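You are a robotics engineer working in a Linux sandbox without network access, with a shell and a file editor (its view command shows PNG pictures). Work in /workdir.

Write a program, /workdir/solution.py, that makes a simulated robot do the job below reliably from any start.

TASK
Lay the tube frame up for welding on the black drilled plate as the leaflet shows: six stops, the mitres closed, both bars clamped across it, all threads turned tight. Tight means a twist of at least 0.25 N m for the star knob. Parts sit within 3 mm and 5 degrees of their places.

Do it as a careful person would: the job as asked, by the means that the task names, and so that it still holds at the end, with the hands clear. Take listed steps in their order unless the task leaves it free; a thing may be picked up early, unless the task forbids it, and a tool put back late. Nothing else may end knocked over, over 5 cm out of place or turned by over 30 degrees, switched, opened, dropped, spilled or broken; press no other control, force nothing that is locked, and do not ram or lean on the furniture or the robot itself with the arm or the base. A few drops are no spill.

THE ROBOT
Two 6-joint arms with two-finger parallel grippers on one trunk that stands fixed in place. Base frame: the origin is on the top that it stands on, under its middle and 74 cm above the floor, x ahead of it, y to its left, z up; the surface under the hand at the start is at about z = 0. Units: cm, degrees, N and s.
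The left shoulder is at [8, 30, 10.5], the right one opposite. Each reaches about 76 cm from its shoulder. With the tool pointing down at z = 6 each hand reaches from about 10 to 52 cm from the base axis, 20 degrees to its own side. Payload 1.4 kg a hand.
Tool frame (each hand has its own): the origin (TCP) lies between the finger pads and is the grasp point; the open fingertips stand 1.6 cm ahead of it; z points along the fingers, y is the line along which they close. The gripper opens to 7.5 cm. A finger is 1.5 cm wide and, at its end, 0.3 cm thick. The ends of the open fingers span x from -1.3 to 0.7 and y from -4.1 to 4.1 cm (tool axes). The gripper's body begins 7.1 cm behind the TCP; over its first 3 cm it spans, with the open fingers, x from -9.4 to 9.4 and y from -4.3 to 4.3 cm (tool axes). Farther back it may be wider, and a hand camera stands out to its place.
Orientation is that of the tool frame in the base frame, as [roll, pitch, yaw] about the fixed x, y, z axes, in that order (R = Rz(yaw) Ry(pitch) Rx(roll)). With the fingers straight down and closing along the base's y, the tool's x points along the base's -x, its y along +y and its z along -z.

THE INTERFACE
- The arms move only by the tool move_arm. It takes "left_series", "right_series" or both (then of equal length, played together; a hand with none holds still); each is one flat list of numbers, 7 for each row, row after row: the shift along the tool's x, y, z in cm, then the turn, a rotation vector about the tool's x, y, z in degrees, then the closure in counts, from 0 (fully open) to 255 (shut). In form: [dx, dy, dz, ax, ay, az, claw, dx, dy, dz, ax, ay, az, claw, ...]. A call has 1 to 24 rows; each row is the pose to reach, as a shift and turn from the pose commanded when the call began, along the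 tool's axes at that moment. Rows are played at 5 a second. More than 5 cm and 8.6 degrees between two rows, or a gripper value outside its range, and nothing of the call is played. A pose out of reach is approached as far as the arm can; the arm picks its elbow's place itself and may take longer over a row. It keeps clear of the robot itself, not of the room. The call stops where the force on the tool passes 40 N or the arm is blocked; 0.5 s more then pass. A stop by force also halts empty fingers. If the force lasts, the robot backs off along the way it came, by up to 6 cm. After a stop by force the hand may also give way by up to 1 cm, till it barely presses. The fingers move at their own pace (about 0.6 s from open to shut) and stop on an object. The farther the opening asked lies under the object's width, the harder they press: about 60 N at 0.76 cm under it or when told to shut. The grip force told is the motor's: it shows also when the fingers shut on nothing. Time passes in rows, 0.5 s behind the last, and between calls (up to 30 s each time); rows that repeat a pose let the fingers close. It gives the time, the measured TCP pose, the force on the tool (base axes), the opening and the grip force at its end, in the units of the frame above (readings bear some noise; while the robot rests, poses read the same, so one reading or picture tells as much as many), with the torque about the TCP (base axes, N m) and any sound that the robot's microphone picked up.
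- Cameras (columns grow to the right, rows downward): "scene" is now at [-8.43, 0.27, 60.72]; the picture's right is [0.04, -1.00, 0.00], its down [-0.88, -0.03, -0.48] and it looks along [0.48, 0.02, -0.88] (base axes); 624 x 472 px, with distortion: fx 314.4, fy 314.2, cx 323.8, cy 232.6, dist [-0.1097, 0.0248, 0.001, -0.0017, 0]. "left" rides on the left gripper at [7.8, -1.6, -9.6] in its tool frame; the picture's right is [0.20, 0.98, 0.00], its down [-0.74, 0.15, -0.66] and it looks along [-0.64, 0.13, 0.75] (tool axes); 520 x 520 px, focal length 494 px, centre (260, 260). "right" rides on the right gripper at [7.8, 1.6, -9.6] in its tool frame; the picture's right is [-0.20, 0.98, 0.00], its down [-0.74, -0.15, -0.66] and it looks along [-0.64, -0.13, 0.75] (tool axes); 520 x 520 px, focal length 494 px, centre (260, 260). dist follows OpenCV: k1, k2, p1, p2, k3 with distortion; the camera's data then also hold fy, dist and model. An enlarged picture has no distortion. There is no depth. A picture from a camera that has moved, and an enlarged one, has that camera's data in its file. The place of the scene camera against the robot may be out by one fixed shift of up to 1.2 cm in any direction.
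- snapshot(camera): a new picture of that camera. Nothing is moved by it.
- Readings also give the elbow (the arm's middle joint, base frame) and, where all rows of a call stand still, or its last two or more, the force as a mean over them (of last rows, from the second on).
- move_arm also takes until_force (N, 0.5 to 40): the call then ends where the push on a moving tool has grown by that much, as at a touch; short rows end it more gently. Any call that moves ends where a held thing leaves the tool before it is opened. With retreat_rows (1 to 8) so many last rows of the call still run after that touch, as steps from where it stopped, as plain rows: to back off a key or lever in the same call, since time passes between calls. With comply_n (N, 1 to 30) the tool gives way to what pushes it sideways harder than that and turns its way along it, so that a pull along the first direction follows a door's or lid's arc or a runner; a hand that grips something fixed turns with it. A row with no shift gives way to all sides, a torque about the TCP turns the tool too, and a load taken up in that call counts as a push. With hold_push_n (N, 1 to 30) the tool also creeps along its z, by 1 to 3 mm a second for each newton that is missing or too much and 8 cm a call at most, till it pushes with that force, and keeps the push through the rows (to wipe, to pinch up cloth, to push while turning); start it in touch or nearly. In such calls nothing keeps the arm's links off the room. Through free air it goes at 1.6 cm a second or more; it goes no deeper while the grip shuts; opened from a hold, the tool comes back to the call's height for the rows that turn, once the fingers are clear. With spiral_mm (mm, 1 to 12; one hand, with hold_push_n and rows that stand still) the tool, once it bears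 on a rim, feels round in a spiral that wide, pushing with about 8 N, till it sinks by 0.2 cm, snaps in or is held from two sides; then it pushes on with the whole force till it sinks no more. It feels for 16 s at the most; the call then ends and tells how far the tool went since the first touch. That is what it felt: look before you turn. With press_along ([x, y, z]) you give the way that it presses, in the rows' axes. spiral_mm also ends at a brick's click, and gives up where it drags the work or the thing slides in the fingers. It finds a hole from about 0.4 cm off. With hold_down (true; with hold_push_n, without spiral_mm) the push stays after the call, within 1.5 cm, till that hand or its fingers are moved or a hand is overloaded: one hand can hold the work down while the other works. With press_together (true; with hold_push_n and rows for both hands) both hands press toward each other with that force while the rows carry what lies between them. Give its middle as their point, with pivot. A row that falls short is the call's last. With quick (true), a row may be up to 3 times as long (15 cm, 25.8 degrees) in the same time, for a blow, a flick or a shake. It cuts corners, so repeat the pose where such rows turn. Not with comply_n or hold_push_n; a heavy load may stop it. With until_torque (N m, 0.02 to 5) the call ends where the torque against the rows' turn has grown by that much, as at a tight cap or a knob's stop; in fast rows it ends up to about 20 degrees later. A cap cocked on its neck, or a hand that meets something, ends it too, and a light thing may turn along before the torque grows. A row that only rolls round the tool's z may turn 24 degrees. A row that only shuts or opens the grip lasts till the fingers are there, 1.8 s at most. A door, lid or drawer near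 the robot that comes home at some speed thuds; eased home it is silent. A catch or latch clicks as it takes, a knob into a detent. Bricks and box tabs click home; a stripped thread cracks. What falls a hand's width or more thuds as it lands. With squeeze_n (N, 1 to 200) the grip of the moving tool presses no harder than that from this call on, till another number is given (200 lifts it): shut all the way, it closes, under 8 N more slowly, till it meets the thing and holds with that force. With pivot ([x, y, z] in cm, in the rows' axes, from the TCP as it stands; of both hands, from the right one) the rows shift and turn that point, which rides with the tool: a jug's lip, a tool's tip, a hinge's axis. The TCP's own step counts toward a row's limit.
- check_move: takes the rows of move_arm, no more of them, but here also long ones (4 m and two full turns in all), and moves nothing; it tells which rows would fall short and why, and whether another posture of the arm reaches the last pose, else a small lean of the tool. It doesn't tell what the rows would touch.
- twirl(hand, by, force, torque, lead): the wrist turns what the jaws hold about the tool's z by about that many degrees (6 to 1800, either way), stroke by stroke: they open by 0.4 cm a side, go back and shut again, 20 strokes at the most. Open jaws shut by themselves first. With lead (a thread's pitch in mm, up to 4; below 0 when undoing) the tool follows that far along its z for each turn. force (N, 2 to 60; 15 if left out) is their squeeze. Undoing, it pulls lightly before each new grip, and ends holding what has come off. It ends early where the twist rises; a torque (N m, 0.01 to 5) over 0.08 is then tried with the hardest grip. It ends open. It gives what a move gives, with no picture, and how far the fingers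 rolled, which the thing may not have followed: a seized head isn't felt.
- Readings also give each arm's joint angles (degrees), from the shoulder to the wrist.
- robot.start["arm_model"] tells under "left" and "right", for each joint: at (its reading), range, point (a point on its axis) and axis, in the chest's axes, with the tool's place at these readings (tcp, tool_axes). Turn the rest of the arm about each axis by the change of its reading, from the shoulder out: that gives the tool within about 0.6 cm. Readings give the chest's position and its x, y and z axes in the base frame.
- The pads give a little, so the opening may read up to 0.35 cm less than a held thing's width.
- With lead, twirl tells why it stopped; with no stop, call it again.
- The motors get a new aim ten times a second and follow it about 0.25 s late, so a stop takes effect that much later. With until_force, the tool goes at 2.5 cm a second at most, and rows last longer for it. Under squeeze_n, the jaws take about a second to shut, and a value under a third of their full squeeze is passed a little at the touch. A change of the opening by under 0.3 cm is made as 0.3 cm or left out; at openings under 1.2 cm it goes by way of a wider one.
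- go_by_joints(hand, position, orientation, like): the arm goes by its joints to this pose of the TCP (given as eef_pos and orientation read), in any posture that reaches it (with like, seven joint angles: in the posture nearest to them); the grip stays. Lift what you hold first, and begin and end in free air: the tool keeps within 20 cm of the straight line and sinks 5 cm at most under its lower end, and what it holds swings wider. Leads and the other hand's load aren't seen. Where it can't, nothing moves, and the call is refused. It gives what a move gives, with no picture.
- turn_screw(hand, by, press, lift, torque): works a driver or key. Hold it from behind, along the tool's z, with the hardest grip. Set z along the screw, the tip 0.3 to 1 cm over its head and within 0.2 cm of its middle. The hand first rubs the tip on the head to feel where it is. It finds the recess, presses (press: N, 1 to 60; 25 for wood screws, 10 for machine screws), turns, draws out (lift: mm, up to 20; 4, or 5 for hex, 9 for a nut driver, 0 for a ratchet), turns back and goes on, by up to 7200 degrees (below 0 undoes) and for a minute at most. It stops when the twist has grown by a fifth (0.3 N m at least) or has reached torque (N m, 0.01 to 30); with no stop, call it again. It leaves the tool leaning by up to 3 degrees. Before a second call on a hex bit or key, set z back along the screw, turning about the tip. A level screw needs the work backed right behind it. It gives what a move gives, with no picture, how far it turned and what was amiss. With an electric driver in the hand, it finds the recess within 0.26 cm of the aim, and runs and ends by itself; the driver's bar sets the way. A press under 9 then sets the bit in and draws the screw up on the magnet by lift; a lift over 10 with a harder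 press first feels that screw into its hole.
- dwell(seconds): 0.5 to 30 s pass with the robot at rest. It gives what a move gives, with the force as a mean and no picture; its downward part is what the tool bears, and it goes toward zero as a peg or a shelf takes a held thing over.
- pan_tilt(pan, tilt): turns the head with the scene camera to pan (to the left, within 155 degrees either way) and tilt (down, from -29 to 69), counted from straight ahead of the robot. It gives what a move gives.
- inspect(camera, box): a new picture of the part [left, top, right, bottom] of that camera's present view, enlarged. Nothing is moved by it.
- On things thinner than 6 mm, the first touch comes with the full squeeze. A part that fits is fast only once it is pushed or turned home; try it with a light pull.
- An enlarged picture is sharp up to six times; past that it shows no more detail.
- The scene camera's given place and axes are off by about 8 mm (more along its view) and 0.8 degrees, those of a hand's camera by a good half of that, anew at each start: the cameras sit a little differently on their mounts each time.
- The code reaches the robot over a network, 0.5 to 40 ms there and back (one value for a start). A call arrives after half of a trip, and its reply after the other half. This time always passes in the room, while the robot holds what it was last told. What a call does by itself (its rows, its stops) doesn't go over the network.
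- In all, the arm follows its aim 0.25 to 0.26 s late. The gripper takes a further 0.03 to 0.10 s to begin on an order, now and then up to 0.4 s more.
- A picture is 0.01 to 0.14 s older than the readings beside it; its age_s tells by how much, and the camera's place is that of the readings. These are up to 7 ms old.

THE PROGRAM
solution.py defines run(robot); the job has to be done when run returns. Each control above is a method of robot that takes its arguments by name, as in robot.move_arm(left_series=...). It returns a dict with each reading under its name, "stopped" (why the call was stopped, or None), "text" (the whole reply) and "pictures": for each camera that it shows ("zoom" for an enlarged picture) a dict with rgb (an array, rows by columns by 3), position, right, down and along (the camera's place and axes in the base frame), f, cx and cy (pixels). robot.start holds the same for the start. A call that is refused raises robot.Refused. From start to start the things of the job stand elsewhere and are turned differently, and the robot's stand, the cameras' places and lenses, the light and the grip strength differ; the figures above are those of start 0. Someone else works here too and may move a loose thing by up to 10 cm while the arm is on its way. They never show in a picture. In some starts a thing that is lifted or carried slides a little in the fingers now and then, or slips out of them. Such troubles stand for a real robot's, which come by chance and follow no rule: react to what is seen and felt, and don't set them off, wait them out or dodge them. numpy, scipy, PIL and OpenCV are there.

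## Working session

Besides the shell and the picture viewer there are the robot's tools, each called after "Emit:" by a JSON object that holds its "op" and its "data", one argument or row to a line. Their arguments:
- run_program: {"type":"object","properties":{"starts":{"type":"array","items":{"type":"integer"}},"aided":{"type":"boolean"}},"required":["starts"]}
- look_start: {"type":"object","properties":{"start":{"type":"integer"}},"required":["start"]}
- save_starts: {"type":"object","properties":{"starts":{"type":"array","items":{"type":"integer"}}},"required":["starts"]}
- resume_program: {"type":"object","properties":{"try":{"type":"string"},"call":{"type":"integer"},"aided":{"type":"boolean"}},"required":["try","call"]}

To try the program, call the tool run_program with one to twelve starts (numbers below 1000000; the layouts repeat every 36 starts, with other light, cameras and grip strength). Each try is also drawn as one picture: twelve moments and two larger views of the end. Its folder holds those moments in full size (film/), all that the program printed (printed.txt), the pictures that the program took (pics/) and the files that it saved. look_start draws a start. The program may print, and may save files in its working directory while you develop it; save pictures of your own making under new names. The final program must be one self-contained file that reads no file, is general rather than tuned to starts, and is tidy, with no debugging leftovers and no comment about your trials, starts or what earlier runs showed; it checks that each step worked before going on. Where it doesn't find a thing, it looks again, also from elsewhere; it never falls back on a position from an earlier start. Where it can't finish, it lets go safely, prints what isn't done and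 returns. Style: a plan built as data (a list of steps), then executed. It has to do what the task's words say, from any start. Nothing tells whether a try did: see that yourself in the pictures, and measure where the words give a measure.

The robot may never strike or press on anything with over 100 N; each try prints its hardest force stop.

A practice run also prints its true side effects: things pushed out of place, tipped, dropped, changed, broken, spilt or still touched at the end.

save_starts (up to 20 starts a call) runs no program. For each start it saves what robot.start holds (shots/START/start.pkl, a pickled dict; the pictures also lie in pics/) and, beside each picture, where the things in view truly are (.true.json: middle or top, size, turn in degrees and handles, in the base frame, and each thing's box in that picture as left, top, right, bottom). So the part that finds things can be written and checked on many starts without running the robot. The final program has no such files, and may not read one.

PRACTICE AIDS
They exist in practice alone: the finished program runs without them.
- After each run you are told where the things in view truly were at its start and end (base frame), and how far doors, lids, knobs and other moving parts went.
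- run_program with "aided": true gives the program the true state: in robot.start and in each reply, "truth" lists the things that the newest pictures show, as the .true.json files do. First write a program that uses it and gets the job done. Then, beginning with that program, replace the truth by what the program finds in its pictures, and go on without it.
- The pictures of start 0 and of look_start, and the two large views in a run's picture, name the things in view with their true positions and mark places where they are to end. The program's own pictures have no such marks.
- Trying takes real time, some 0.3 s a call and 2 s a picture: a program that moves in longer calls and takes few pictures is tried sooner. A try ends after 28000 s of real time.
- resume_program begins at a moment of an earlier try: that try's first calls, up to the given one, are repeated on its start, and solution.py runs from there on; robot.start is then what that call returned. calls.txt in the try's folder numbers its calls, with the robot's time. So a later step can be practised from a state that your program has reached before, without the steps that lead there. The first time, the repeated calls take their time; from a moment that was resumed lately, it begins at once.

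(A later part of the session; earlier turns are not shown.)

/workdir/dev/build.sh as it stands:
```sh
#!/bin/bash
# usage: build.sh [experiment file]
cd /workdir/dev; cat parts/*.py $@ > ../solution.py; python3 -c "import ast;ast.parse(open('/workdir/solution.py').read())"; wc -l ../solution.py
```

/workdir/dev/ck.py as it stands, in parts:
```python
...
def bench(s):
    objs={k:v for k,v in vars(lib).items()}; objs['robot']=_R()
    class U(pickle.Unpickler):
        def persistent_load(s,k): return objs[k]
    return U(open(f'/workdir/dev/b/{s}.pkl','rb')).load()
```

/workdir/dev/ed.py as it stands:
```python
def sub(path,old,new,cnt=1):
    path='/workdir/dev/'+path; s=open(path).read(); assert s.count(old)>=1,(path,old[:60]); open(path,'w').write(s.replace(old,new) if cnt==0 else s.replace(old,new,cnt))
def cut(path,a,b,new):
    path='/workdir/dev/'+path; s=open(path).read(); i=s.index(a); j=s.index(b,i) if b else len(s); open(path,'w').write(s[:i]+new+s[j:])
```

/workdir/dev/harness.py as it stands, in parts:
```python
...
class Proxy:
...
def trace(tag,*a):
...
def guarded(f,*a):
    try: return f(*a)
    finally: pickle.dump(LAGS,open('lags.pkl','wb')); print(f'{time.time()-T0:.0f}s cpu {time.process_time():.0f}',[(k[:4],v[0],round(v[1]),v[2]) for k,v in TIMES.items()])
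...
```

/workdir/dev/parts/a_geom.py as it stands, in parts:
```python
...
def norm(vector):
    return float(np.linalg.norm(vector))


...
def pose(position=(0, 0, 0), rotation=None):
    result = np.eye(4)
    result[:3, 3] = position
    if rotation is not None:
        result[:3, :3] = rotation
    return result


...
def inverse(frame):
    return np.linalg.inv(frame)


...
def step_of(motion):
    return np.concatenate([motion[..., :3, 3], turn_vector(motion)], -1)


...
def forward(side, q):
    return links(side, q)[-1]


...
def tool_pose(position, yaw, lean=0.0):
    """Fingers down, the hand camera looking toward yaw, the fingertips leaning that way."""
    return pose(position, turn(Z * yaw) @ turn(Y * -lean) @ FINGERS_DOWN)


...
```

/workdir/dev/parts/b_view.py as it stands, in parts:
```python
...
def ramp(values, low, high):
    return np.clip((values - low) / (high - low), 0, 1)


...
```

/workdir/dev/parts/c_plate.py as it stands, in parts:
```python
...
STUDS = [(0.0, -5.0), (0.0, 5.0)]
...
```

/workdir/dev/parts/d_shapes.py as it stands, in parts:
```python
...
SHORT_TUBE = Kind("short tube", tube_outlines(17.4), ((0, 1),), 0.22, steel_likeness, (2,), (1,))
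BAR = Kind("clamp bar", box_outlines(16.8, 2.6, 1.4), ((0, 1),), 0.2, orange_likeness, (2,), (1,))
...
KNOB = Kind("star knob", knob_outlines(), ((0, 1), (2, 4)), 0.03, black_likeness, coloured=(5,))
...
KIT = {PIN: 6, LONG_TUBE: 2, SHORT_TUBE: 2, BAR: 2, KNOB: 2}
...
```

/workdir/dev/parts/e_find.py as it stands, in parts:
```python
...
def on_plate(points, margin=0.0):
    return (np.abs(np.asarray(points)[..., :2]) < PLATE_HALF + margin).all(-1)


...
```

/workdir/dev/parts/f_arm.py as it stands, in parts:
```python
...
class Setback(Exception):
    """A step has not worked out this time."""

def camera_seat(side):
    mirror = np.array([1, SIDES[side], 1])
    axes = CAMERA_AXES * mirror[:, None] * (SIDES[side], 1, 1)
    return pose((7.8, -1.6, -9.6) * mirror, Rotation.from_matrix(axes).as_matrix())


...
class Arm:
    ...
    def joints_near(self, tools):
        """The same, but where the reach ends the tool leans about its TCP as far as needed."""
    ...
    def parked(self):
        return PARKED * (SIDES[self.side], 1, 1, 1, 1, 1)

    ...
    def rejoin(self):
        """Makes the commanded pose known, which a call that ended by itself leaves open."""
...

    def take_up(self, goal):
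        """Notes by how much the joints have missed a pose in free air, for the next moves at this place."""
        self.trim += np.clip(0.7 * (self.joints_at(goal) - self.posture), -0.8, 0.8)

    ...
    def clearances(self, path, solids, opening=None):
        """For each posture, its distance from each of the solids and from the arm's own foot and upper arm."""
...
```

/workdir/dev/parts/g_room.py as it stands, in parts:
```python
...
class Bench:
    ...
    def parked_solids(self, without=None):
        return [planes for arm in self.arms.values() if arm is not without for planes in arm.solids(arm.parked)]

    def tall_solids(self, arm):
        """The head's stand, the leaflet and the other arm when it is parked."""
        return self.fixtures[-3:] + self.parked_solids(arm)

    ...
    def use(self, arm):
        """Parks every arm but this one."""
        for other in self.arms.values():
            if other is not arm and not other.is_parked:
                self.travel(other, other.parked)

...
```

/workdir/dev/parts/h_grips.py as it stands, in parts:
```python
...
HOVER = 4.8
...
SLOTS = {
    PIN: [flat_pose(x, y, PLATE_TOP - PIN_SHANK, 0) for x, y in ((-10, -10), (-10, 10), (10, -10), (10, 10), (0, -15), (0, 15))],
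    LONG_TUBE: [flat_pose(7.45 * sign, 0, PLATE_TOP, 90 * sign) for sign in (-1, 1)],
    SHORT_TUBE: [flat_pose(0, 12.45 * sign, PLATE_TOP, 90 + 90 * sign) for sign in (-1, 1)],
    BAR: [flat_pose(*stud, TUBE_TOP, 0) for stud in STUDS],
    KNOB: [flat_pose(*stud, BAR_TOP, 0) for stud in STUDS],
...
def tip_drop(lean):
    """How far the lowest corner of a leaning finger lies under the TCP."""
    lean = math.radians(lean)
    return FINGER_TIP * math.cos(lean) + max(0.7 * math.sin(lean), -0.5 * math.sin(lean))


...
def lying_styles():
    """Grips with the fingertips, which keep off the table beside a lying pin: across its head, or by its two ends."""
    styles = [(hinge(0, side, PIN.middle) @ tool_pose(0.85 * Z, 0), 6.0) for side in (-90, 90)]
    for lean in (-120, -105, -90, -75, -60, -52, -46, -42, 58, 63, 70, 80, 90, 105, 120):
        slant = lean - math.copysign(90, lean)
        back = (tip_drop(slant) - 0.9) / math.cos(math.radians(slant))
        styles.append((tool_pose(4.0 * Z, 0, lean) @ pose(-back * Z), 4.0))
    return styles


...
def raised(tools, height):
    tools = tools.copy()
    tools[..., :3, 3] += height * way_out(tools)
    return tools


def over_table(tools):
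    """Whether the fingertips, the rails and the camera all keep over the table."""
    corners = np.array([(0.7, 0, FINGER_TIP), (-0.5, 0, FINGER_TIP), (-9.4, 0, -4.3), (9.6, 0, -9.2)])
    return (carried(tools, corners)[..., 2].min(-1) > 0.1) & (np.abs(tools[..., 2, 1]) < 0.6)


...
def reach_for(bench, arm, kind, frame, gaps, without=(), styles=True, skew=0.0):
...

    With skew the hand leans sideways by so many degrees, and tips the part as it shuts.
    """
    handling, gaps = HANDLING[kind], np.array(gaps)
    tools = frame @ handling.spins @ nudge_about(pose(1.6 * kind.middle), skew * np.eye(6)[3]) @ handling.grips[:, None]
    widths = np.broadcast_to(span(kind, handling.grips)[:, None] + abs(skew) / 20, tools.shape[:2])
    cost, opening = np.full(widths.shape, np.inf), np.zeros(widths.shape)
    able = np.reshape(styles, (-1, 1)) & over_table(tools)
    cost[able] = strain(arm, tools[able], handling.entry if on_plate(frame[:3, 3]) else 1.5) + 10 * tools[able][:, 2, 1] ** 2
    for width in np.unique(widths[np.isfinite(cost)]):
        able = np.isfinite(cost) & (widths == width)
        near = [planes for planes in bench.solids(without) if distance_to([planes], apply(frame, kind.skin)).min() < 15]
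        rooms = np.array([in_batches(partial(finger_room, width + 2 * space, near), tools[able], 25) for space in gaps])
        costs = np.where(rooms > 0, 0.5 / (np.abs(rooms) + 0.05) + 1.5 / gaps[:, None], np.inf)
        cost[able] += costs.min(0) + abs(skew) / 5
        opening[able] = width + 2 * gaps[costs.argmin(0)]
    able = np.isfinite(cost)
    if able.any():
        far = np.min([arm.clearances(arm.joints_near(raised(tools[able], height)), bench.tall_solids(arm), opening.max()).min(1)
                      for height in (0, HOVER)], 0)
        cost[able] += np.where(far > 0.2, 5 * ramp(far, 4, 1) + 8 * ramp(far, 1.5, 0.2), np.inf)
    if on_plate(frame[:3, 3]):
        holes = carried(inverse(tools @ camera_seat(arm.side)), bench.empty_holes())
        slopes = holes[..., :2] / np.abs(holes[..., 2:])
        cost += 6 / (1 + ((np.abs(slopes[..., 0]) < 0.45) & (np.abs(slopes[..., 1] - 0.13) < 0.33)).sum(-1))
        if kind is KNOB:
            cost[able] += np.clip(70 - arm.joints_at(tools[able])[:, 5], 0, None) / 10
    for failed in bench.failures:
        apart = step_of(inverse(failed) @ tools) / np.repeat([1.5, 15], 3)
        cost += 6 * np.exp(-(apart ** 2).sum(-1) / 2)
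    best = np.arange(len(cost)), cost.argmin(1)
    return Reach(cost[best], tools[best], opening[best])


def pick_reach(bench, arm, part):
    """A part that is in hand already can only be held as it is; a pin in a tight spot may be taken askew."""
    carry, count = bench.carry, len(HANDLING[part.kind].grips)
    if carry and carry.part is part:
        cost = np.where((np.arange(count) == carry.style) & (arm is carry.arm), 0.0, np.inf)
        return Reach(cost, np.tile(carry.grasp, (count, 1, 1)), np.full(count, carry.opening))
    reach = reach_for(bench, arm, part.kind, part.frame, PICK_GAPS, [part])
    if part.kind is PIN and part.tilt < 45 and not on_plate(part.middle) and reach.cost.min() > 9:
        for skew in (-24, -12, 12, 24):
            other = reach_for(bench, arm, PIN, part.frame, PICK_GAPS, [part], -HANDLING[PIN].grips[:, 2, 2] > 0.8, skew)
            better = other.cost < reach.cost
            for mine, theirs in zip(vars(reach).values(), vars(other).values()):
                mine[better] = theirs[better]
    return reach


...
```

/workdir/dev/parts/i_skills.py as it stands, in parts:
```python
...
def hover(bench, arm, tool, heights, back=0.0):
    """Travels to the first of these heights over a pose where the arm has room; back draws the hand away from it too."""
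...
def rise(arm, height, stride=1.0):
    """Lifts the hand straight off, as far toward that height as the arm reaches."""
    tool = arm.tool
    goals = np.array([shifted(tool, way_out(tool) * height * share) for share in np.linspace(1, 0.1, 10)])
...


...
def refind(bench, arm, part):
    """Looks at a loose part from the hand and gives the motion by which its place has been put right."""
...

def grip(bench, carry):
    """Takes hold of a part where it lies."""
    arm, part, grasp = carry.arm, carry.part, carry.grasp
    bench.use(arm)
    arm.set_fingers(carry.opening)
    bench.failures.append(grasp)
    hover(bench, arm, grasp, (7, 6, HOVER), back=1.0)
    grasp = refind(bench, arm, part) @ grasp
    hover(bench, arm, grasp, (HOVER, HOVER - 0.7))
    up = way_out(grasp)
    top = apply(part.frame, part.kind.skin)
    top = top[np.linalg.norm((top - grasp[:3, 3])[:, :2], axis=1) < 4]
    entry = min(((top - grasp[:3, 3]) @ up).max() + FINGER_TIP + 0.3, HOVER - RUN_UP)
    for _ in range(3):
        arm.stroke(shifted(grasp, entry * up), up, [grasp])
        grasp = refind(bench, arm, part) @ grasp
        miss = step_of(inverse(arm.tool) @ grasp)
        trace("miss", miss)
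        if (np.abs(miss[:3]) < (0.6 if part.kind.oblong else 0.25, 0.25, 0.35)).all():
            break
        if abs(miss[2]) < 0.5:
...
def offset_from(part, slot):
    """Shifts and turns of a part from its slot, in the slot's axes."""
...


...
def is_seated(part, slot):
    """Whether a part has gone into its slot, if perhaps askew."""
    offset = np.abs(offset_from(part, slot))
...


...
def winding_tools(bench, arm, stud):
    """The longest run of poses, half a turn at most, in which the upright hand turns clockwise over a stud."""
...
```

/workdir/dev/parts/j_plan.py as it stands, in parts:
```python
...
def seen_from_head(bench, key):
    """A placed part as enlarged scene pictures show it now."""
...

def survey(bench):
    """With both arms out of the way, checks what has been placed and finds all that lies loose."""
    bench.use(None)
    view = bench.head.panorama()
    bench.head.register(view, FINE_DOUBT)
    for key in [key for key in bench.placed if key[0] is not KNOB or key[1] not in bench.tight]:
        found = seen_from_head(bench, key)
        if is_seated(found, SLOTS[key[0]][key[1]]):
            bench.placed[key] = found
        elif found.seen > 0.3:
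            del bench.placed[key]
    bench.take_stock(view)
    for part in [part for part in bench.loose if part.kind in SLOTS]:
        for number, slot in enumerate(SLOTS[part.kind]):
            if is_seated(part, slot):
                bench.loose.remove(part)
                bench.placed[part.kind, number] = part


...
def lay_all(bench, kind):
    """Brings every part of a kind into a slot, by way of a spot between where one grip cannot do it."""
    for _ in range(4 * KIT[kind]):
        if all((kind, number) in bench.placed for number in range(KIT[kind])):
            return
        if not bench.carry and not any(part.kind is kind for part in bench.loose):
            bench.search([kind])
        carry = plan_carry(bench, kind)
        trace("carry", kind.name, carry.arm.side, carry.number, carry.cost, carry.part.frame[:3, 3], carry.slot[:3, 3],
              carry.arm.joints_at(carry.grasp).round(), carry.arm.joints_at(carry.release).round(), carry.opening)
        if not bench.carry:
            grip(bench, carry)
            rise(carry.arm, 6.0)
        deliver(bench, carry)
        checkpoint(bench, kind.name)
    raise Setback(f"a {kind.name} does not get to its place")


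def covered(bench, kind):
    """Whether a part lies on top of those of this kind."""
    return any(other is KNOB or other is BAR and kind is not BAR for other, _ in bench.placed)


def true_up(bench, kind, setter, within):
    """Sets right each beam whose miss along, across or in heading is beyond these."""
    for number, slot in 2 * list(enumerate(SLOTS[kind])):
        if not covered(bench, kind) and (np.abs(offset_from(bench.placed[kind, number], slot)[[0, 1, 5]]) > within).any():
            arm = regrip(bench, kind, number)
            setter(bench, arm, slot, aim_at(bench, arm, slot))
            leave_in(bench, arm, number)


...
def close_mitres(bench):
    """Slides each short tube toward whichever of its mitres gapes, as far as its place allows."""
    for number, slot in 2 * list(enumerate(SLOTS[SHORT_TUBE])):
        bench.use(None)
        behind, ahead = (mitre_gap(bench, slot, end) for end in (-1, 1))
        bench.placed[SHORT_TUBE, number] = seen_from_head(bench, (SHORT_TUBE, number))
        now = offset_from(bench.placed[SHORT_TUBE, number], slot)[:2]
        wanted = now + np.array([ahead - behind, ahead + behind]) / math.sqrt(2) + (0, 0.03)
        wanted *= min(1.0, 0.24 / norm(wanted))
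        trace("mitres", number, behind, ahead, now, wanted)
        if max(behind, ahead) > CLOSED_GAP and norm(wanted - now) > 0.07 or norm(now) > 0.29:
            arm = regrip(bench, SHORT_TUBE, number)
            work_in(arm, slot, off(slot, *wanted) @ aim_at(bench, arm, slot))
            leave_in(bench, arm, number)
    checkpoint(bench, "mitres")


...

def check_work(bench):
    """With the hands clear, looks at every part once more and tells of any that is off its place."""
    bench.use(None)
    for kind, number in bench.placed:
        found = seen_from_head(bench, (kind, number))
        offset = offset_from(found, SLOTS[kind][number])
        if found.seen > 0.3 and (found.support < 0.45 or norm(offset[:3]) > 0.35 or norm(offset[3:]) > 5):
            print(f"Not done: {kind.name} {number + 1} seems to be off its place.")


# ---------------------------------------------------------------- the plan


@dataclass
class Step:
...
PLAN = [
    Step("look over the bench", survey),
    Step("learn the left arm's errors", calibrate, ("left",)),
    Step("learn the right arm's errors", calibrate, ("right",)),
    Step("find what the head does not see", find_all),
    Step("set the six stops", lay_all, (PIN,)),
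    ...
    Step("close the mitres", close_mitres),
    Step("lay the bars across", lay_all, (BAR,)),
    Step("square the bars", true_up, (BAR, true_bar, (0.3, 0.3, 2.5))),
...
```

```bash
cd /workdir/dev; python3 - <<'E'
from ed import *
cut('parts/h_grips.py','    for lean in (-120, -105','    return styles','''    for lean in (-118, -110, -100, -90, -75, -60, -52, -46, -42, 58, 63, 70, 80, 90, 105, 120, 132):
        slant = lean - math.copysign(90, lean)
        back = (tip_drop(slant) - 0.9) / math.cos(math.radians(slant))
        styles += [(tool_pose(level * Z, 0, lean) @ pose(-back * Z), cost) for level, cost in ((4.0, 5.0), (2.5, 10.0))]
''')
cut('parts/h_grips.py','        far = np.min([arm.clear','    if on_plate(frame','''        far = np.min([arm.clearances(arm.joints_near(raised(tools[able], height)), bench.tall_solids(arm), np.median(opening[able]))
                      for height in (0, HOVER)], 0)
        cost[able] += np.where((far[:, 0] > 0.2) & (far.min(1) > -1.2), 5 * ramp(far.min(1), 4, 1) + 12 * ramp(far.min(1), 1.5, -1.2), np.inf)
''')
sub('parts/h_grips.py','''        cost += 6 * np.exp(-(apart ** 2).sum(-1) / 2)''','''        cost += 6 * np.exp(-(apart ** 2).sum(-1) / 2) + 10 * np.exp(-(apart ** 2).sum(-1) * 8)''')
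sub('parts/h_grips.py','(-24, -12, 12, 24)','(-33, -24, -12, 12, 24, 33)')
sub('parts/h_grips.py','abs(skew) / 5','abs(skew) / 8')
sub('parts/h_grips.py','(np.abs(tools[..., 2, 1]) < 0.6)','(np.abs(tools[..., 2, 1]) < 0.62)')
sub('parts/g_room.py','''"""The head's stand, the leaflet and the other arm when it is parked."""
        return self.fixtures[-3:] + self.parked_solids(arm)''','''"""The leaflet, the head's stand and the other arm when it is parked."""
        return self.fixtures[:-4:-1] + self.parked_solids(arm)''')
sub('parts/f_arm.py','''def camera_seat''','''class Barred(Setback):
    """The robot would not let the hand go where it was meant to; nothing has been touched."""


def camera_seat''')
sub('parts/f_arm.py','''    def take_up(self''','''    def allows(self, path):
        """Whether the robot's guard against meeting itself lets the arm go to the end of a path."""
        if self.aim is None:
            self.rejoin()
        rows = np.column_stack([step_of(inverse(self.aim) @ forward(self.side, path)), np.full(len(path), self.claw)])
        return "would meet" not in self.robot.check_move(**{self.side + "_series": rows.ravel().tolist()})["text"]

    def take_up(self''')
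sub('parts/i_skills.py','''    grasp = refind(bench, arm, part) @ grasp
    hover(bench, arm, grasp, (HOVER, HOVER - 0.7))
''','''    grasp = refind(bench, arm, part) @ grasp
    bench.failures[-1] = grasp
    if not arm.allows(arm.joints_near(np.array([raised(grasp, height) for height in (HOVER - 0.7, 2, 0)]))):
        raise Barred(f"the {arm.side} hand would meet the robot at the {part.kind.name}")
    hover(bench, arm, grasp, (HOVER, HOVER - 0.7))
''')
cut('parts/j_plan.py','    for _ in range(4 * KIT[kind]):','        if all(','''    for _ in range(4 * KIT[kind] + 20):
''')
sub('parts/j_plan.py','''            grip(bench, carry)
            rise(carry.arm, 6.0)
''','''            try:
                grip(bench, carry)
            except Barred:
                continue
            rise(carry.arm, 6.0)
''')
E
export OMP_NUM_THREADS=1 OPENBLAS_NUM_THREADS=1; export K=stop; (timeout 570 python3 plansim.py 3  16 19 22 25  > /tmp/ps1.txt 2>&1 &  timeout 570 python3 plansim.py 17 18 24 28 30 31  11 > /tmp/ps2.txt 2>&1; wait); cat /tmp/ps1.txt /tmp/ps2.txt
```

```text
3: | st r8 r9 r9 l9 r9 r*60(s30,y-0,t90) l23(s50,y0,t0) 36s
16: | st r8 l9 r9 r10 r16(s50,y0,t0) r22(s7,y12,t0) 29s
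19: | st r9 r10 r10 l10 l14 r18(s7,y12,t0) 62s
22: | st r8 r9 r9 r10 r11 r20(s10,y12,t0) 24s
25: | st r8 r9 l12 r13 r17(s11,y12,t0) r26(s7,y-12,t0) 33s
17: | st r8 r8 r9 r10 l10 r*38(s31,y-0,t90) l16(s52,y-0,t0) 26s
18: | st r8 r9 l9 r9 r10 l*46(s40,y0,t90) l26(s50,y-0,t0) 24s
24: | st l9 r9 l9 l9 r11 r*48(s31,y-0,t90) r27(s50,y0,t0) 23s
28: | st r8 r9 l9 r9 r10 r14(s52,y0,t0) 19s
30: | st r8 l8 r9 l10 l10 r*36(s58,y0,t90) r16(s52,y0,t0) 31s
31: | st r8 r8 l8 r9 r11 r19 25s
11: | st r8 r9 r9 r9 r13 r15(s14,y-12,t0) 20s
```

```bash
cd /workdir/dev; for s in 0 4; do tail -1 ../runs/028_start$s/cks.txt; done; python3 - <<'E'
from ed import *
sub('parts/j_plan.py','''        elif found.seen > 0.3:
            del''','''        elif found.seen > 0.3 and not covered(bench, key[0]):
            del''')
cut('parts/j_plan.py','def covered','def true_up','')
sub('parts/j_plan.py','def survey','''def covered(bench, kind):
    """Whether a part lies on top of those of this kind."""
    return kind.oblong and any(other is KNOB or other is BAR and kind is not BAR for other, _ in bench.placed)


def survey''')
sub('parts/j_plan.py','''    for number, slot in 2 * list(enumerate(SLOTS[SHORT_TUBE])):
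        bench.use(None)''','''    for number, slot in 2 * list(enumerate(SLOTS[SHORT_TUBE])) * (not covered(bench, SHORT_TUBE)):
        bench.use(None)''')
cut('parts/j_plan.py','def check_work','# ---------------------------------------------------------------- the plan','''def check_work(bench):
    """With the hands clear, looks at every placed part once more; gives up on one that is off its place and clamped."""
    bench.use(None)
    for kind, number in bench.placed:
        found, slot = seen_from_head(bench, (kind, number)), SLOTS[kind][number]
        offset = offset_from(found, slot)
        if found.seen > 0.3 and not is_seated(found, slot) and not covered(bench, kind) and not bench.tight:
            raise Setback(f"a {kind.name} has left its place")
        if found.seen > 0.3 and (found.support < 0.45 or norm(offset[:3]) > 0.35 or norm(offset[3:]) > 5) and bench.tight:
            print(f"Not done: {kind.name} {number + 1} seems to be off its place.")


''')
sub('parts/j_plan.py','''    Step("lay the bars across"''','''    Step("check the frame", check_work),
    Step("lay the bars across"''')
E
cat > expA.py <<'E'

MOST_SETBACKS=8
def _lens(b):
    trace('winding',[[len(winding_tools(b,a,s)) for a in b.arms.values()] for s in STUDS])
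PLAN[13]=Step('skip',_lens)
_run=run
def run(robot): guarded(_run,Proxy(robot))
E
./build.sh harness.py expA.py
```

```text
528 step 14 next 1459s cpu 170 [('insp', 94, 114, 0), ('go_b', 2, 10, 0), ('move', 325, 759, 2894), ('snap', 107, 120, 0)]
592 step 14 next 1820s cpu 169 [('insp', 114, 174, 0), ('go_b', 2, 10, 0), ('move', 364, 994, 3447), ('snap', 112, 162, 0)]
2560 ../solution.py
```

Emit:
{"op": "run_program", "data": {
  "starts": [3,12,17,18,24,25,28,30,31],
  "aided": true
}}

```text
start 3: the program ran to its end; ended at 647 s after 316 calls; force stops 0; side effects: none; picture: runs/034_start3/film.png
truly, at the start (base frame, cm): stop pin middle [15.4, -18.9, 2.7], turned 11.0 degrees; stop pin middle [30.6, -48.3, 2.7], turned -16.0 degrees; stop pin middle [18.4, -9.8, 2.7], turned -12.0 degrees; stop pin middle [26.2, -28.6, 2.7], turned -148.0 degrees; stop pin middle [48.5, -41.1, 2.7], turned -135.0 degrees; stop pin middle [14.6, -32.6, 1.2], turned 92.0 degrees; long mitred tube middle [37.0, 14.5, 1.3], turned -3.0 degrees; long mitred tube middle [32.9, 19.8, 1.3], turned -3.0 degrees; short mitred tube middle [38.1, 27.2, 1.3], turned 6.0 degrees; short mitred tube middle [32.3, 37.2, 1.3], turned 162.0 degrees; orange clamp bar middle [42.6, -58.5, 0.7], turned 94.0 degrees; orange clamp bar middle [16.8, -47.1, 0.7], turned -143.0 degrees; star knob middle [28.0, -61.1, 1.5], turned -27.0 degrees; star knob middle [37.1, -46.8, 1.5], turned -131.0 degrees
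truly, at the end (base frame, cm): stop pin middle [34.5, 6.0, 5.0], turned -4.0 degrees; stop pin middle [24.5, 1.0, 5.0], turned -17.0 degrees; stop pin middle [34.5, -24.0, 5.0], turned -73.0 degrees; stop pin middle [44.5, -19.0, 5.0], turned 62.0 degrees; stop pin middle [24.5, -19.0, 5.0], turned -61.0 degrees; stop pin middle [14.6, -32.6, 1.2], turned 92.0 degrees; long mitred tube middle [37.0, 14.5, 1.3], turned -3.0 degrees; long mitred tube middle [32.9, 19.8, 1.3], turned -3.0 degrees; short mitred tube middle [38.1, 27.2, 1.3], turned 6.0 degrees; short mitred tube middle [32.3, 37.2, 1.3], turned 162.0 degrees; orange clamp bar middle [42.6, -58.5, 0.7], turned 94.0 degrees; orange clamp bar middle [16.8, -47.1, 0.7], turned -143.0 degrees; star knob middle [28.0, -61.1, 1.5], turned -27.0 degrees; star knob middle [37.1, -46.8, 1.5], turned -131.0 degrees
While trying to set the six stops: the right arm was stopped: out of reach
While trying to set the six stops: the right arm was stopped: out of reach
While trying to set the six stops: the right arm was stopped: out of reach
While trying to set the six stops: the right arm was stopped: out of reach
While trying to set the six stops: the right arm was stopped: out of reach
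While trying to set the six stops: the right arm was stopped: out of reach
While trying to set the six stops: the right arm was stopped: out of reach
While trying to set the six stops: the right arm was stopped: out of reach
Not done: set the six stops.
Not done: lay the long tubes.
Not done: true up the long tubes.
Not done: lay the short tubes.
Not done: close the mitres.
Not done: check the frame.
Not done: lay the bars across.
Not done: square the bars.
Not done: start the star knobs.
Not done: skip.
Not done: check the work.
1176s cpu 217 [('insp', 92, 145, 0), ('go_b', 8, 18, 0), ('move', 162, 597, 1709), ('snap', 46, 73, 0), ('chec', 5, 1, 15)]

start 12: the program ran to its end; ended at 1837 s after 1035 calls; force stops 0; side effects: none; picture: runs/034_start12/film.png
truly, at the start (base frame, cm): stop pin middle [50.5, -58.3, 2.7], turned -119.0 degrees; stop pin middle [43.3, -50.8, 2.7], turned 139.0 degrees; stop pin middle [8.1, -47.9, 2.7], turned -23.0 degrees; stop pin middle [20.9, -70.0, 2.7], turned -69.0 degrees; stop pin middle [25.2, -47.9, 2.7], turned 80.0 degrees; long mitred tube middle [37.2, -6.1, 1.3], turned -7.0 degrees; long mitred tube middle [37.9, 0.2, 1.3], turned 1.0 degrees; short mitred tube middle [43.6, 8.2, 1.3], turned 21.0 degrees; short mitred tube middle [25.0, 18.5, 1.3], turned -63.0 degrees; orange clamp bar middle [31.5, -65.0, 0.7], turned -89.0 degrees; orange clamp bar middle [34.2, -70.5, 0.7], turned -85.0 degrees; star knob middle [49.1, -17.4, 1.5], turned -90.0 degrees; star knob middle [56.7, -61.3, 1.5], turned -110.0 degrees; yellow spatter cup middle [30.5, 67.5, 1.7], turned -82.0 degrees
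truly, at the end (base frame, cm): stop pin middle [24.5, -19.0, 5.0], turned -100.0 degrees; stop pin middle [24.5, -39.0, 5.0], turned -132.0 degrees; stop pin middle [44.5, -19.0, 5.0], turned -123.0 degrees; stop pin middle [34.5, -14.0, 5.0], turned 80.0 degrees; stop pin middle [34.5, -44.0, 5.0], turned 73.0 degrees; stop pin middle [44.5, -39.0, 5.0], turned -100.0 degrees; long mitred tube middle [26.9, -29.0, 5.8], turned -90.0 degrees; long mitred tube middle [42.1, -28.9, 5.8], turned 90.0 degrees; short mitred tube middle [34.4, -41.3, 5.8], turned 0.0 degrees; short mitred tube middle [34.5, -16.6, 5.8], turned 180.0 degrees; orange clamp bar middle [34.4, -34.0, 7.7], turned -90.0 degrees; orange clamp bar middle [34.6, -23.9, 7.7], turned -90.0 degrees; star knob middle [49.1, -17.4, 1.5], turned -90.0 degrees; star knob middle [34.5, -34.0, 10.7], turned 93.0 degrees
While trying to start the star knobs: a star knob is not where it was
While trying to start the star knobs: no star knob is found that can be gripped
While trying to start the star knobs: no star knob is found that can be gripped
While trying to start the star knobs: no star knob is found that can be gripped
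While trying to start the star knobs: no star knob is found that can be gripped
While trying to start the star knobs: no star knob is found that can be gripped
While trying to start the star knobs: no star knob is found that can be gripped
While trying to start the star knobs: no star knob is found that can be gripped
Not done: start the star knobs.
Not done: skip.
Not done: check the work.
2745s cpu 214 [('insp', 270, 391, 0), ('go_b', 2, 12, 0), ('move', 546, 1742, 6636), ('snap', 201, 289, 0), ('chec', 16, 4, 48)]

start 17: the program ran to its end; ended at 1712 s after 883 calls; force stops 0; side effects: none; picture: runs/034_start17/film.png
truly, at the start (base frame, cm): stop pin middle [42.9, -38.1, 1.2], turned -84.0 degrees; stop pin middle [15.4, -8.7, 2.7], turned 60.0 degrees; stop pin middle [18.3, -21.5, 2.7], turned 23.0 degrees; stop pin middle [31.7, -38.7, 2.7], turned -106.0 degrees; stop pin middle [48.3, -34.8, 2.7], turned -155.0 degrees; stop pin middle [44.4, -45.4, 2.7], turned -119.0 degrees; long mitred tube middle [30.0, 3.9, 1.3], turned -171.0 degrees; long mitred tube middle [37.2, 11.9, 1.3], turned 3.0 degrees; short mitred tube middle [35.1, 18.8, 1.3], turned 5.0 degrees; short mitred tube middle [42.0, 30.5, 1.3], turned -4.0 degrees; orange clamp bar middle [5.4, -44.5, 0.7], turned -96.0 degrees; orange clamp bar middle [11.8, -60.9, 0.7], turned -152.0 degrees; star knob middle [25.6, -38.5, 1.5], turned -107.0 degrees; frame leaflet middle [64.3, -23.8, 13.3], turned -96.0 degrees
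truly, at the end (base frame, cm): stop pin middle [44.5, -9.0, 5.0], turned 164.0 degrees; stop pin middle [34.5, -4.0, 5.0], turned -166.0 degrees; stop pin middle [44.5, -29.0, 5.0], turned 23.0 degrees; stop pin middle [34.5, -34.0, 5.0], turned 39.0 degrees; stop pin middle [24.5, -9.0, 5.0], turned -156.0 degrees; stop pin middle [24.5, -29.0, 5.0], turned -55.0 degrees; long mitred tube middle [26.9, -18.9, 5.8], turned -90.0 degrees; long mitred tube middle [42.1, -18.6, 5.8], turned 90.0 degrees; short mitred tube middle [34.8, -31.2, 5.8], turned 0.0 degrees; short mitred tube middle [34.4, -6.5, 5.8], turned 180.0 degrees; orange clamp bar middle [34.6, -24.0, 7.7], turned -90.0 degrees; orange clamp bar middle [34.4, -14.0, 7.7], turned -90.0 degrees; star knob middle [25.6, -38.5, 1.5], turned -107.0 degrees; star knob middle [34.5, -24.0, 10.7], turned 83.0 degrees
While trying to set the six stops: a stop pin is not where it was
While trying to lay the bars across: a pose is out of the right arm's reach
While trying to lay the bars across: a pose is out of the right arm's reach
While trying to lay the bars across: a pose is out of the right arm's reach
While trying to lay the bars across: a pose is out of the right arm's reach
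While trying to start the star knobs: no star knob is found that can be gripped
While trying to start the star knobs: no star knob is found that can be gripped
While trying to start the star knobs: no star knob is found that can be gripped
Not done: start the star knobs.
Not done: skip.
Not done: check the work.
2558s cpu 188 [('insp', 162, 259, 0), ('go_b', 2, 12, 0), ('move', 529, 1747, 6034), ('snap', 171, 242, 0), ('chec', 19, 5, 57)]

start 18: the program ran to its end; ended at 1297 s after 751 calls; force stops 0; side effects: none; picture: runs/034_start18/film.png
truly, at the start (base frame, cm): stop pin middle [12.1, -3.6, 2.7], turned -102.0 degrees; stop pin middle [21.0, -23.2, 2.7], turned 134.0 degrees; stop pin middle [31.8, -18.3, 2.7], turned -90.0 degrees; stop pin middle [15.8, -15.2, 1.2], turned 126.0 degrees; stop pin middle [51.6, -29.1, 2.7], turned 81.0 degrees; long mitred tube middle [34.5, 26.3, 1.3], turned 176.0 degrees; long mitred tube middle [36.0, 31.5, 1.3], turned 1.0 degrees; short mitred tube middle [27.6, 37.8, 1.3], turned -172.0 degrees; orange clamp bar middle [25.2, -37.4, 0.7], turned -80.0 degrees; orange clamp bar middle [44.7, -26.8, 0.7], turned 174.0 degrees; star knob middle [55.6, -37.1, 1.5], turned -4.0 degrees; frame leaflet middle [64.5, 10.2, 13.3], turned -90.0 degrees
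truly, at the end (base frame, cm): stop pin middle [34.5, 16.0, 5.0], turned 128.0 degrees; stop pin middle [34.5, -14.0, 5.0], turned -79.0 degrees; stop pin middle [24.5, 11.0, 5.0], turned 133.0 degrees; stop pin middle [44.5, -9.0, 5.0], turned 135.0 degrees; stop pin middle [44.5, 11.0, 5.0], turned 12.0 degrees; stop pin middle [24.5, -9.0, 5.0], turned 124.0 degrees; long mitred tube middle [42.1, 0.9, 5.8], turned 90.0 degrees; long mitred tube middle [26.9, 0.9, 5.8], turned -90.0 degrees; short mitred tube middle [34.4, -11.4, 5.8], turned 1.0 degrees; short mitred tube middle [34.6, 13.3, 5.8], turned -180.0 degrees; orange clamp bar middle [34.5, -4.0, 7.7], turned -90.0 degrees; orange clamp bar middle [34.6, 6.0, 7.7], turned 90.0 degrees; star knob middle [34.5, -4.0, 10.7], turned 102.0 degrees; star knob middle [34.5, 6.0, 10.7], turned -146.0 degrees
While trying to lay the short tubes: the left arm was stopped: stopped in row 1 (left hand): the held thing left the tool; the commanded pose is now the measured one
While trying to start the star knobs: the right hand has no room to turn the star knob
While trying to start the star knobs: the right hand has no room to turn the star knob
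2168s cpu 167 [('insp', 136, 238, 0), ('go_b', 3, 13, 0), ('move', 453, 1441, 4312), ('snap', 137, 209, 0), ('chec', 22, 8, 66)]

start 24: the program ran to its end; ended at 1268 s after 720 calls; force stops 0; side effects: none; picture: runs/034_start24/film.png
truly, at the start (base frame, cm): stop pin middle [56.6, -7.6, 2.7], turned -109.0 degrees; stop pin middle [35.6, -15.3, 2.7], turned 133.0 degrees; stop pin middle [18.3, 4.2, 2.7], turned -105.0 degrees; stop pin middle [24.7, 2.1, 2.7], turned 81.0 degrees; stop pin middle [16.4, 13.7, 2.7], turned 105.0 degrees; stop pin middle [14.1, -8.6, 1.2], turned -103.0 degrees; long mitred tube middle [24.3, 44.2, 1.3], turned 4.0 degrees; long mitred tube middle [18.1, 51.3, 1.3], turned 3.0 degrees; short mitred tube middle [40.9, 59.5, 1.3], turned -19.0 degrees; short mitred tube middle [15.2, 68.4, 1.3], turned 1.0 degrees; orange clamp bar middle [30.7, -25.7, 0.7], turned -98.0 degrees; orange clamp bar middle [62.8, -17.8, 0.7], turned 98.0 degrees; star knob middle [43.0, -2.6, 1.5], turned 80.0 degrees; star knob middle [49.3, 18.2, 1.5], turned -70.0 degrees; frame leaflet middle [65.0, 20.5, 13.3], turned -85.0 degrees
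truly, at the end (base frame, cm): stop pin middle [34.5, 6.0, 5.0], turned 139.0 degrees; stop pin middle [24.5, 11.0, 5.0], turned -169.0 degrees; stop pin middle [44.5, 31.0, 5.0], turned -56.0 degrees; stop pin middle [24.5, 31.0, 5.0], turned 124.0 degrees; stop pin middle [34.5, 36.0, 5.0], turned 166.0 degrees; stop pin middle [44.5, 11.0, 5.0], turned 70.0 degrees; long mitred tube middle [26.9, 20.9, 5.8], turned -90.0 degrees; long mitred tube middle [42.1, 20.9, 5.8], turned 90.0 degrees; short mitred tube middle [34.5, 8.6, 5.8], turned 0.0 degrees; short mitred tube middle [34.2, 33.3, 5.8], turned 179.0 degrees; orange clamp bar middle [34.5, 26.0, 7.7], turned 90.0 degrees; orange clamp bar middle [34.5, 16.0, 7.7], turned 90.0 degrees; star knob middle [34.5, 16.0, 10.7], turned 151.0 degrees; star knob middle [34.5, 26.0, 10.7], turned -51.0 degrees
While trying to set the six stops: a stop pin is not where it was
While trying to lay the bars across: a pose is out of the right arm's reach
While trying to lay the bars across: a pose is out of the right arm's reach
While trying to lay the bars across: a pose is out of the left arm's reach
While trying to lay the bars across: a pose is out of the left arm's reach
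2102s cpu 177 [('insp', 122, 193, 0), ('go_b', 2, 14, 0), ('move', 447, 1393, 4079), ('snap', 127, 197, 0), ('chec', 22, 6, 66)]

start 25: the program ran to its end; ended at 1188 s after 741 calls; force stops 0; side effects: none; picture: runs/034_start25/film.png
truly, at the start (base frame, cm): stop pin middle [49.0, -49.1, 2.7], turned -74.0 degrees; stop pin middle [20.6, -39.0, 2.7], turned 56.0 degrees; stop pin middle [13.7, -31.5, 2.7], turned 136.0 degrees; stop pin middle [18.1, -54.2, 2.7], turned -165.0 degrees; stop pin middle [16.2, -23.6, 2.7], turned -120.0 degrees; stop pin middle [51.8, -74.4, 2.7], turned -8.0 degrees; long mitred tube middle [25.1, -8.0, 1.3], turned 18.0 degrees; long mitred tube middle [31.3, 2.4, 1.3], turned -6.0 degrees; short mitred tube middle [20.0, 10.6, 1.3], turned -1.0 degrees; short mitred tube middle [25.3, 22.7, 1.3], turned 68.0 degrees; orange clamp bar middle [34.0, -67.6, 0.7], turned -90.0 degrees; orange clamp bar middle [32.0, -72.9, 0.7], turned -98.0 degrees; star knob middle [20.8, -80.1, 1.5], turned -145.0 degrees; star knob middle [42.2, -58.3, 1.5], turned 14.0 degrees
truly, at the end (base frame, cm): stop pin middle [24.5, -19.0, 5.0], turned 1.0 degrees; stop pin middle [44.5, -39.0, 5.0], turned -65.0 degrees; stop pin middle [44.5, -19.0, 5.0], turned -41.0 degrees; stop pin middle [24.5, -39.0, 5.0], turned 19.0 degrees; stop pin middle [34.5, -14.0, 5.0], turned -135.0 degrees; stop pin middle [34.5, -44.0, 5.0], turned 101.0 degrees; long mitred tube middle [26.9, -29.1, 5.8], turned -90.0 degrees; long mitred tube middle [42.1, -28.9, 5.8], turned 90.0 degrees; short mitred tube middle [34.5, -16.7, 5.8], turned -180.0 degrees; short mitred tube middle [34.6, -41.3, 5.8], turned 0.0 degrees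; orange clamp bar middle [34.5, -34.1, 7.7], turned -90.0 degrees; orange clamp bar middle [34.4, -24.0, 7.7], turned -90.0 degrees; star knob middle [34.5, -34.0, 10.7], turned 180.0 degrees; star knob middle [34.5, -24.0, 10.7], turned -77.0 degrees
While trying to set the six stops: the left arm was stopped: stopped in row 23 (left hand): the arm was blocked (hand on something outside); the commanded pose is now the measured one
While trying to lay the bars across: a pose is out of the right arm's reach
While trying to lay the bars across: a pose is out of the right arm's reach
While trying to start the star knobs: no star knob is found that can be gripped
2145s cpu 206 [('insp', 158, 269, 0), ('go_b', 5, 17, 0), ('move', 421, 1329, 3727), ('snap', 136, 202, 0), ('chec', 21, 5, 63)]

start 28: the program ran to its end; ended at 1372 s after 872 calls; force stops 0; side effects: none; picture: runs/034_start28/film.png
truly, at the start (base frame, cm): stop pin middle [27.1, -23.9, 2.7], turned 158.0 degrees; stop pin middle [35.0, -42.7, 1.2], turned 5.0 degrees; stop pin middle [41.7, -29.9, 2.7], turned -26.0 degrees; stop pin middle [19.6, -9.0, 2.7], turned -141.0 degrees; stop pin middle [51.1, -10.5, 2.7], turned 57.0 degrees; long mitred tube middle [37.2, 20.0, 1.3], turned 172.0 degrees; long mitred tube middle [42.5, 30.0, 1.3], turned 17.0 degrees; short mitred tube middle [17.9, 8.1, 1.3], turned -87.0 degrees; short mitred tube middle [44.3, 48.5, 1.3], turned -170.0 degrees; orange clamp bar middle [21.0, -55.2, 0.7], turned -180.0 degrees; star knob middle [51.0, -34.2, 1.5], turned -49.0 degrees; star knob middle [8.2, -7.6, 1.5], turned -65.0 degrees; frame leaflet middle [65.8, -11.3, 13.3], turned -91.0 degrees
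truly, at the end (base frame, cm): stop pin middle [24.5, -14.0, 5.0], turned -56.0 degrees; stop pin middle [24.5, 6.0, 5.0], turned 34.0 degrees; stop pin middle [34.5, -19.0, 5.0], turned 57.0 degrees; stop pin middle [34.5, 11.0, 5.0], turned -97.0 degrees; stop pin middle [44.5, -14.0, 5.0], turned 132.0 degrees; stop pin middle [44.5, 6.0, 5.0], turned 70.0 degrees; long mitred tube middle [42.1, -4.1, 5.8], turned 90.0 degrees; long mitred tube middle [26.9, -3.9, 5.8], turned -90.0 degrees; short mitred tube middle [34.4, -16.3, 5.8], turned 0.0 degrees; short mitred tube middle [34.5, 8.3, 5.8], turned 179.0 degrees; orange clamp bar middle [19.6, -39.8, 0.7], turned -110.0 degrees; orange clamp bar middle [45.6, -49.1, 0.7], turned -90.0 degrees; star knob middle [51.0, -34.2, 1.5], turned -49.0 degrees; star knob middle [8.2, -7.6, 1.5], turned -65.0 degrees
While trying to set the six stops: the right arm was stopped: stopped in row 6 (right hand): the held thing left the tool; the commanded pose is now the measured one
While trying to true up the long tubes: a long tube is not where it was
While trying to true up the long tubes: the fingers do not get round the long tube
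While trying to true up the long tubes: the fingers do not get round the long tube
While trying to true up the long tubes: the fingers do not get round the long tube
While trying to lay the short tubes: a short tube is not where it was
While trying to lay the short tubes: the short tube does not go down between its stop and the mitres
While trying to lay the bars across: a pose is out of the right arm's reach
Not done: lay the bars across.
Not done: square the bars.
Not done: start the star knobs.
Not done: skip.
Not done: check the work.
2417s cpu 231 [('insp', 237, 390, 0), ('go_b', 3, 11, 0), ('move', 473, 1494, 4400), ('snap', 138, 197, 0), ('chec', 21, 5, 63)]

start 30: the program ran to its end; ended at 1605 s after 941 calls; force stops 0; side effects: none; picture: runs/034_start30/film.png
truly, at the start (base frame, cm): stop pin middle [33.8, -8.6, 2.7], turned -105.0 degrees; stop pin middle [38.7, -11.7, 2.7], turned 13.0 degrees; stop pin middle [15.3, 4.8, 2.7], turned 46.0 degrees; stop pin middle [45.2, -18.4, 1.2], turned 88.0 degrees; stop pin middle [12.1, -0.7, 2.7], turned 42.0 degrees; stop pin middle [16.1, -9.8, 2.7], turned -52.0 degrees; long mitred tube middle [38.6, 40.2, 1.3], turned 1.0 degrees; long mitred tube middle [19.6, 46.9, 1.3], turned -176.0 degrees; short mitred tube middle [34.8, 66.4, 1.3], turned 156.0 degrees; short mitred tube middle [30.4, 55.0, 1.3], turned -159.0 degrees; orange clamp bar middle [28.3, -25.3, 0.7], turned -82.0 degrees; orange clamp bar middle [24.9, -38.1, 0.7], turned 31.0 degrees; star knob middle [47.9, -35.4, 1.5], turned -5.0 degrees; star knob middle [52.4, -26.4, 1.5], turned 22.0 degrees; frame leaflet middle [60.5, 13.4, 13.3], turned -86.0 degrees
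truly, at the end (base frame, cm): stop pin middle [44.5, 21.0, 5.0], turned -132.0 degrees; stop pin middle [24.5, 1.0, 5.0], turned 56.0 degrees; stop pin middle [34.5, 26.0, 5.0], turned 32.0 degrees; stop pin middle [44.5, 1.0, 5.0], turned 168.0 degrees; stop pin middle [34.5, -4.0, 5.0], turned 121.0 degrees; stop pin middle [24.5, 21.0, 5.0], turned 11.0 degrees; long mitred tube middle [26.9, 10.9, 5.8], turned -90.0 degrees; long mitred tube middle [42.1, 10.8, 5.8], turned 90.0 degrees; short mitred tube middle [34.5, -1.5, 5.8], turned -1.0 degrees; short mitred tube middle [34.4, 23.3, 5.8], turned -180.0 degrees; orange clamp bar middle [34.5, 6.0, 7.7], turned -90.0 degrees; orange clamp bar middle [34.5, 16.0, 7.7], turned 90.0 degrees; star knob middle [34.5, 16.0, 10.7], turned 176.0 degrees; star knob middle [34.5, 6.0, 10.7], turned 25.0 degrees
While trying to close the mitres: a short tube is not where it was
While trying to lay the bars across: a pose is out of the right arm's reach
While trying to lay the bars across: a pose is out of the right arm's reach
While trying to start the star knobs: the right hand has no room to turn the star knob
While trying to start the star knobs: the right hand has no room to turn the star knob
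While trying to start the star knobs: the right hand has no room to turn the star knob
While trying to start the star knobs: a star knob is not where it was
2503s cpu 183 [('insp', 184, 290, 0), ('go_b', 3, 15, 0), ('move', 573, 1677, 5533), ('snap', 156, 223, 0), ('chec', 25, 6, 75)]

start 31: the program ran to its end; ended at 1164 s after 706 calls; force stops 0; side effects: none; picture: runs/034_start31/film.png
truly, at the start (base frame, cm): stop pin middle [50.4, -32.8, 2.7], turned 164.0 degrees; stop pin middle [25.5, -46.0, 2.7], turned -69.0 degrees; stop pin middle [14.4, -12.3, 2.7], turned -106.0 degrees; stop pin middle [51.0, -10.5, 2.7], turned 80.0 degrees; stop pin middle [59.5, -38.4, 2.7], turned 116.0 degrees; stop pin middle [44.5, -43.5, 2.7], turned -150.0 degrees; long mitred tube middle [28.5, 19.5, 1.3], turned -173.0 degrees; long mitred tube middle [42.8, 28.7, 1.3], turned -9.0 degrees; short mitred tube middle [38.5, 37.4, 1.3], turned -6.0 degrees; short mitred tube middle [19.3, 49.0, 1.3], turned -35.0 degrees; orange clamp bar middle [17.3, -35.4, 0.7], turned 20.0 degrees; orange clamp bar middle [37.6, -50.8, 0.7], turned -16.0 degrees; star knob middle [46.5, -26.5, 1.5], turned -142.0 degrees; star knob middle [42.3, -34.7, 1.5], turned 126.0 degrees; frame leaflet middle [66.3, -6.8, 13.3], turned -93.0 degrees
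truly, at the end (base frame, cm): stop pin middle [34.5, -19.0, 5.0], turned 28.0 degrees; stop pin middle [24.5, 6.0, 5.0], turned -11.0 degrees; stop pin middle [44.5, 6.0, 5.0], turned -104.0 degrees; stop pin middle [44.5, -14.0, 5.0], turned 169.0 degrees; stop pin middle [34.5, 11.0, 5.0], turned 146.0 degrees; stop pin middle [24.5, -14.0, 5.0], turned -79.0 degrees; long mitred tube middle [42.1, -4.0, 5.8], turned 90.0 degrees; long mitred tube middle [26.9, -4.0, 5.8], turned -90.0 degrees; short mitred tube middle [34.5, -16.2, 5.8], turned 0.0 degrees; short mitred tube middle [34.4, 8.4, 5.8], turned -180.0 degrees; orange clamp bar middle [34.5, 1.1, 7.7], turned -90.0 degrees; orange clamp bar middle [34.4, -9.0, 7.7], turned 90.0 degrees; star knob middle [34.5, -9.0, 10.7], turned -86.0 degrees; star knob middle [34.5, 1.0, 10.7], turned 58.0 degrees
While trying to lay the bars across: a pose is out of the right arm's reach
While trying to lay the bars across: a pose is out of the right arm's reach
While trying to lay the bars across: a pose is out of the right arm's reach
While trying to lay the bars across: a pose is out of the right arm's reach
While trying to lay the bars across: a pose is out of the right arm's reach
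While trying to start the star knobs: the right hand has no room to turn the star knob
1982s cpu 139 [('insp', 119, 196, 0), ('go_b', 2, 12, 0), ('move', 427, 1306, 3845), ('snap', 138, 214, 0), ('chec', 20, 5, 60)]
```

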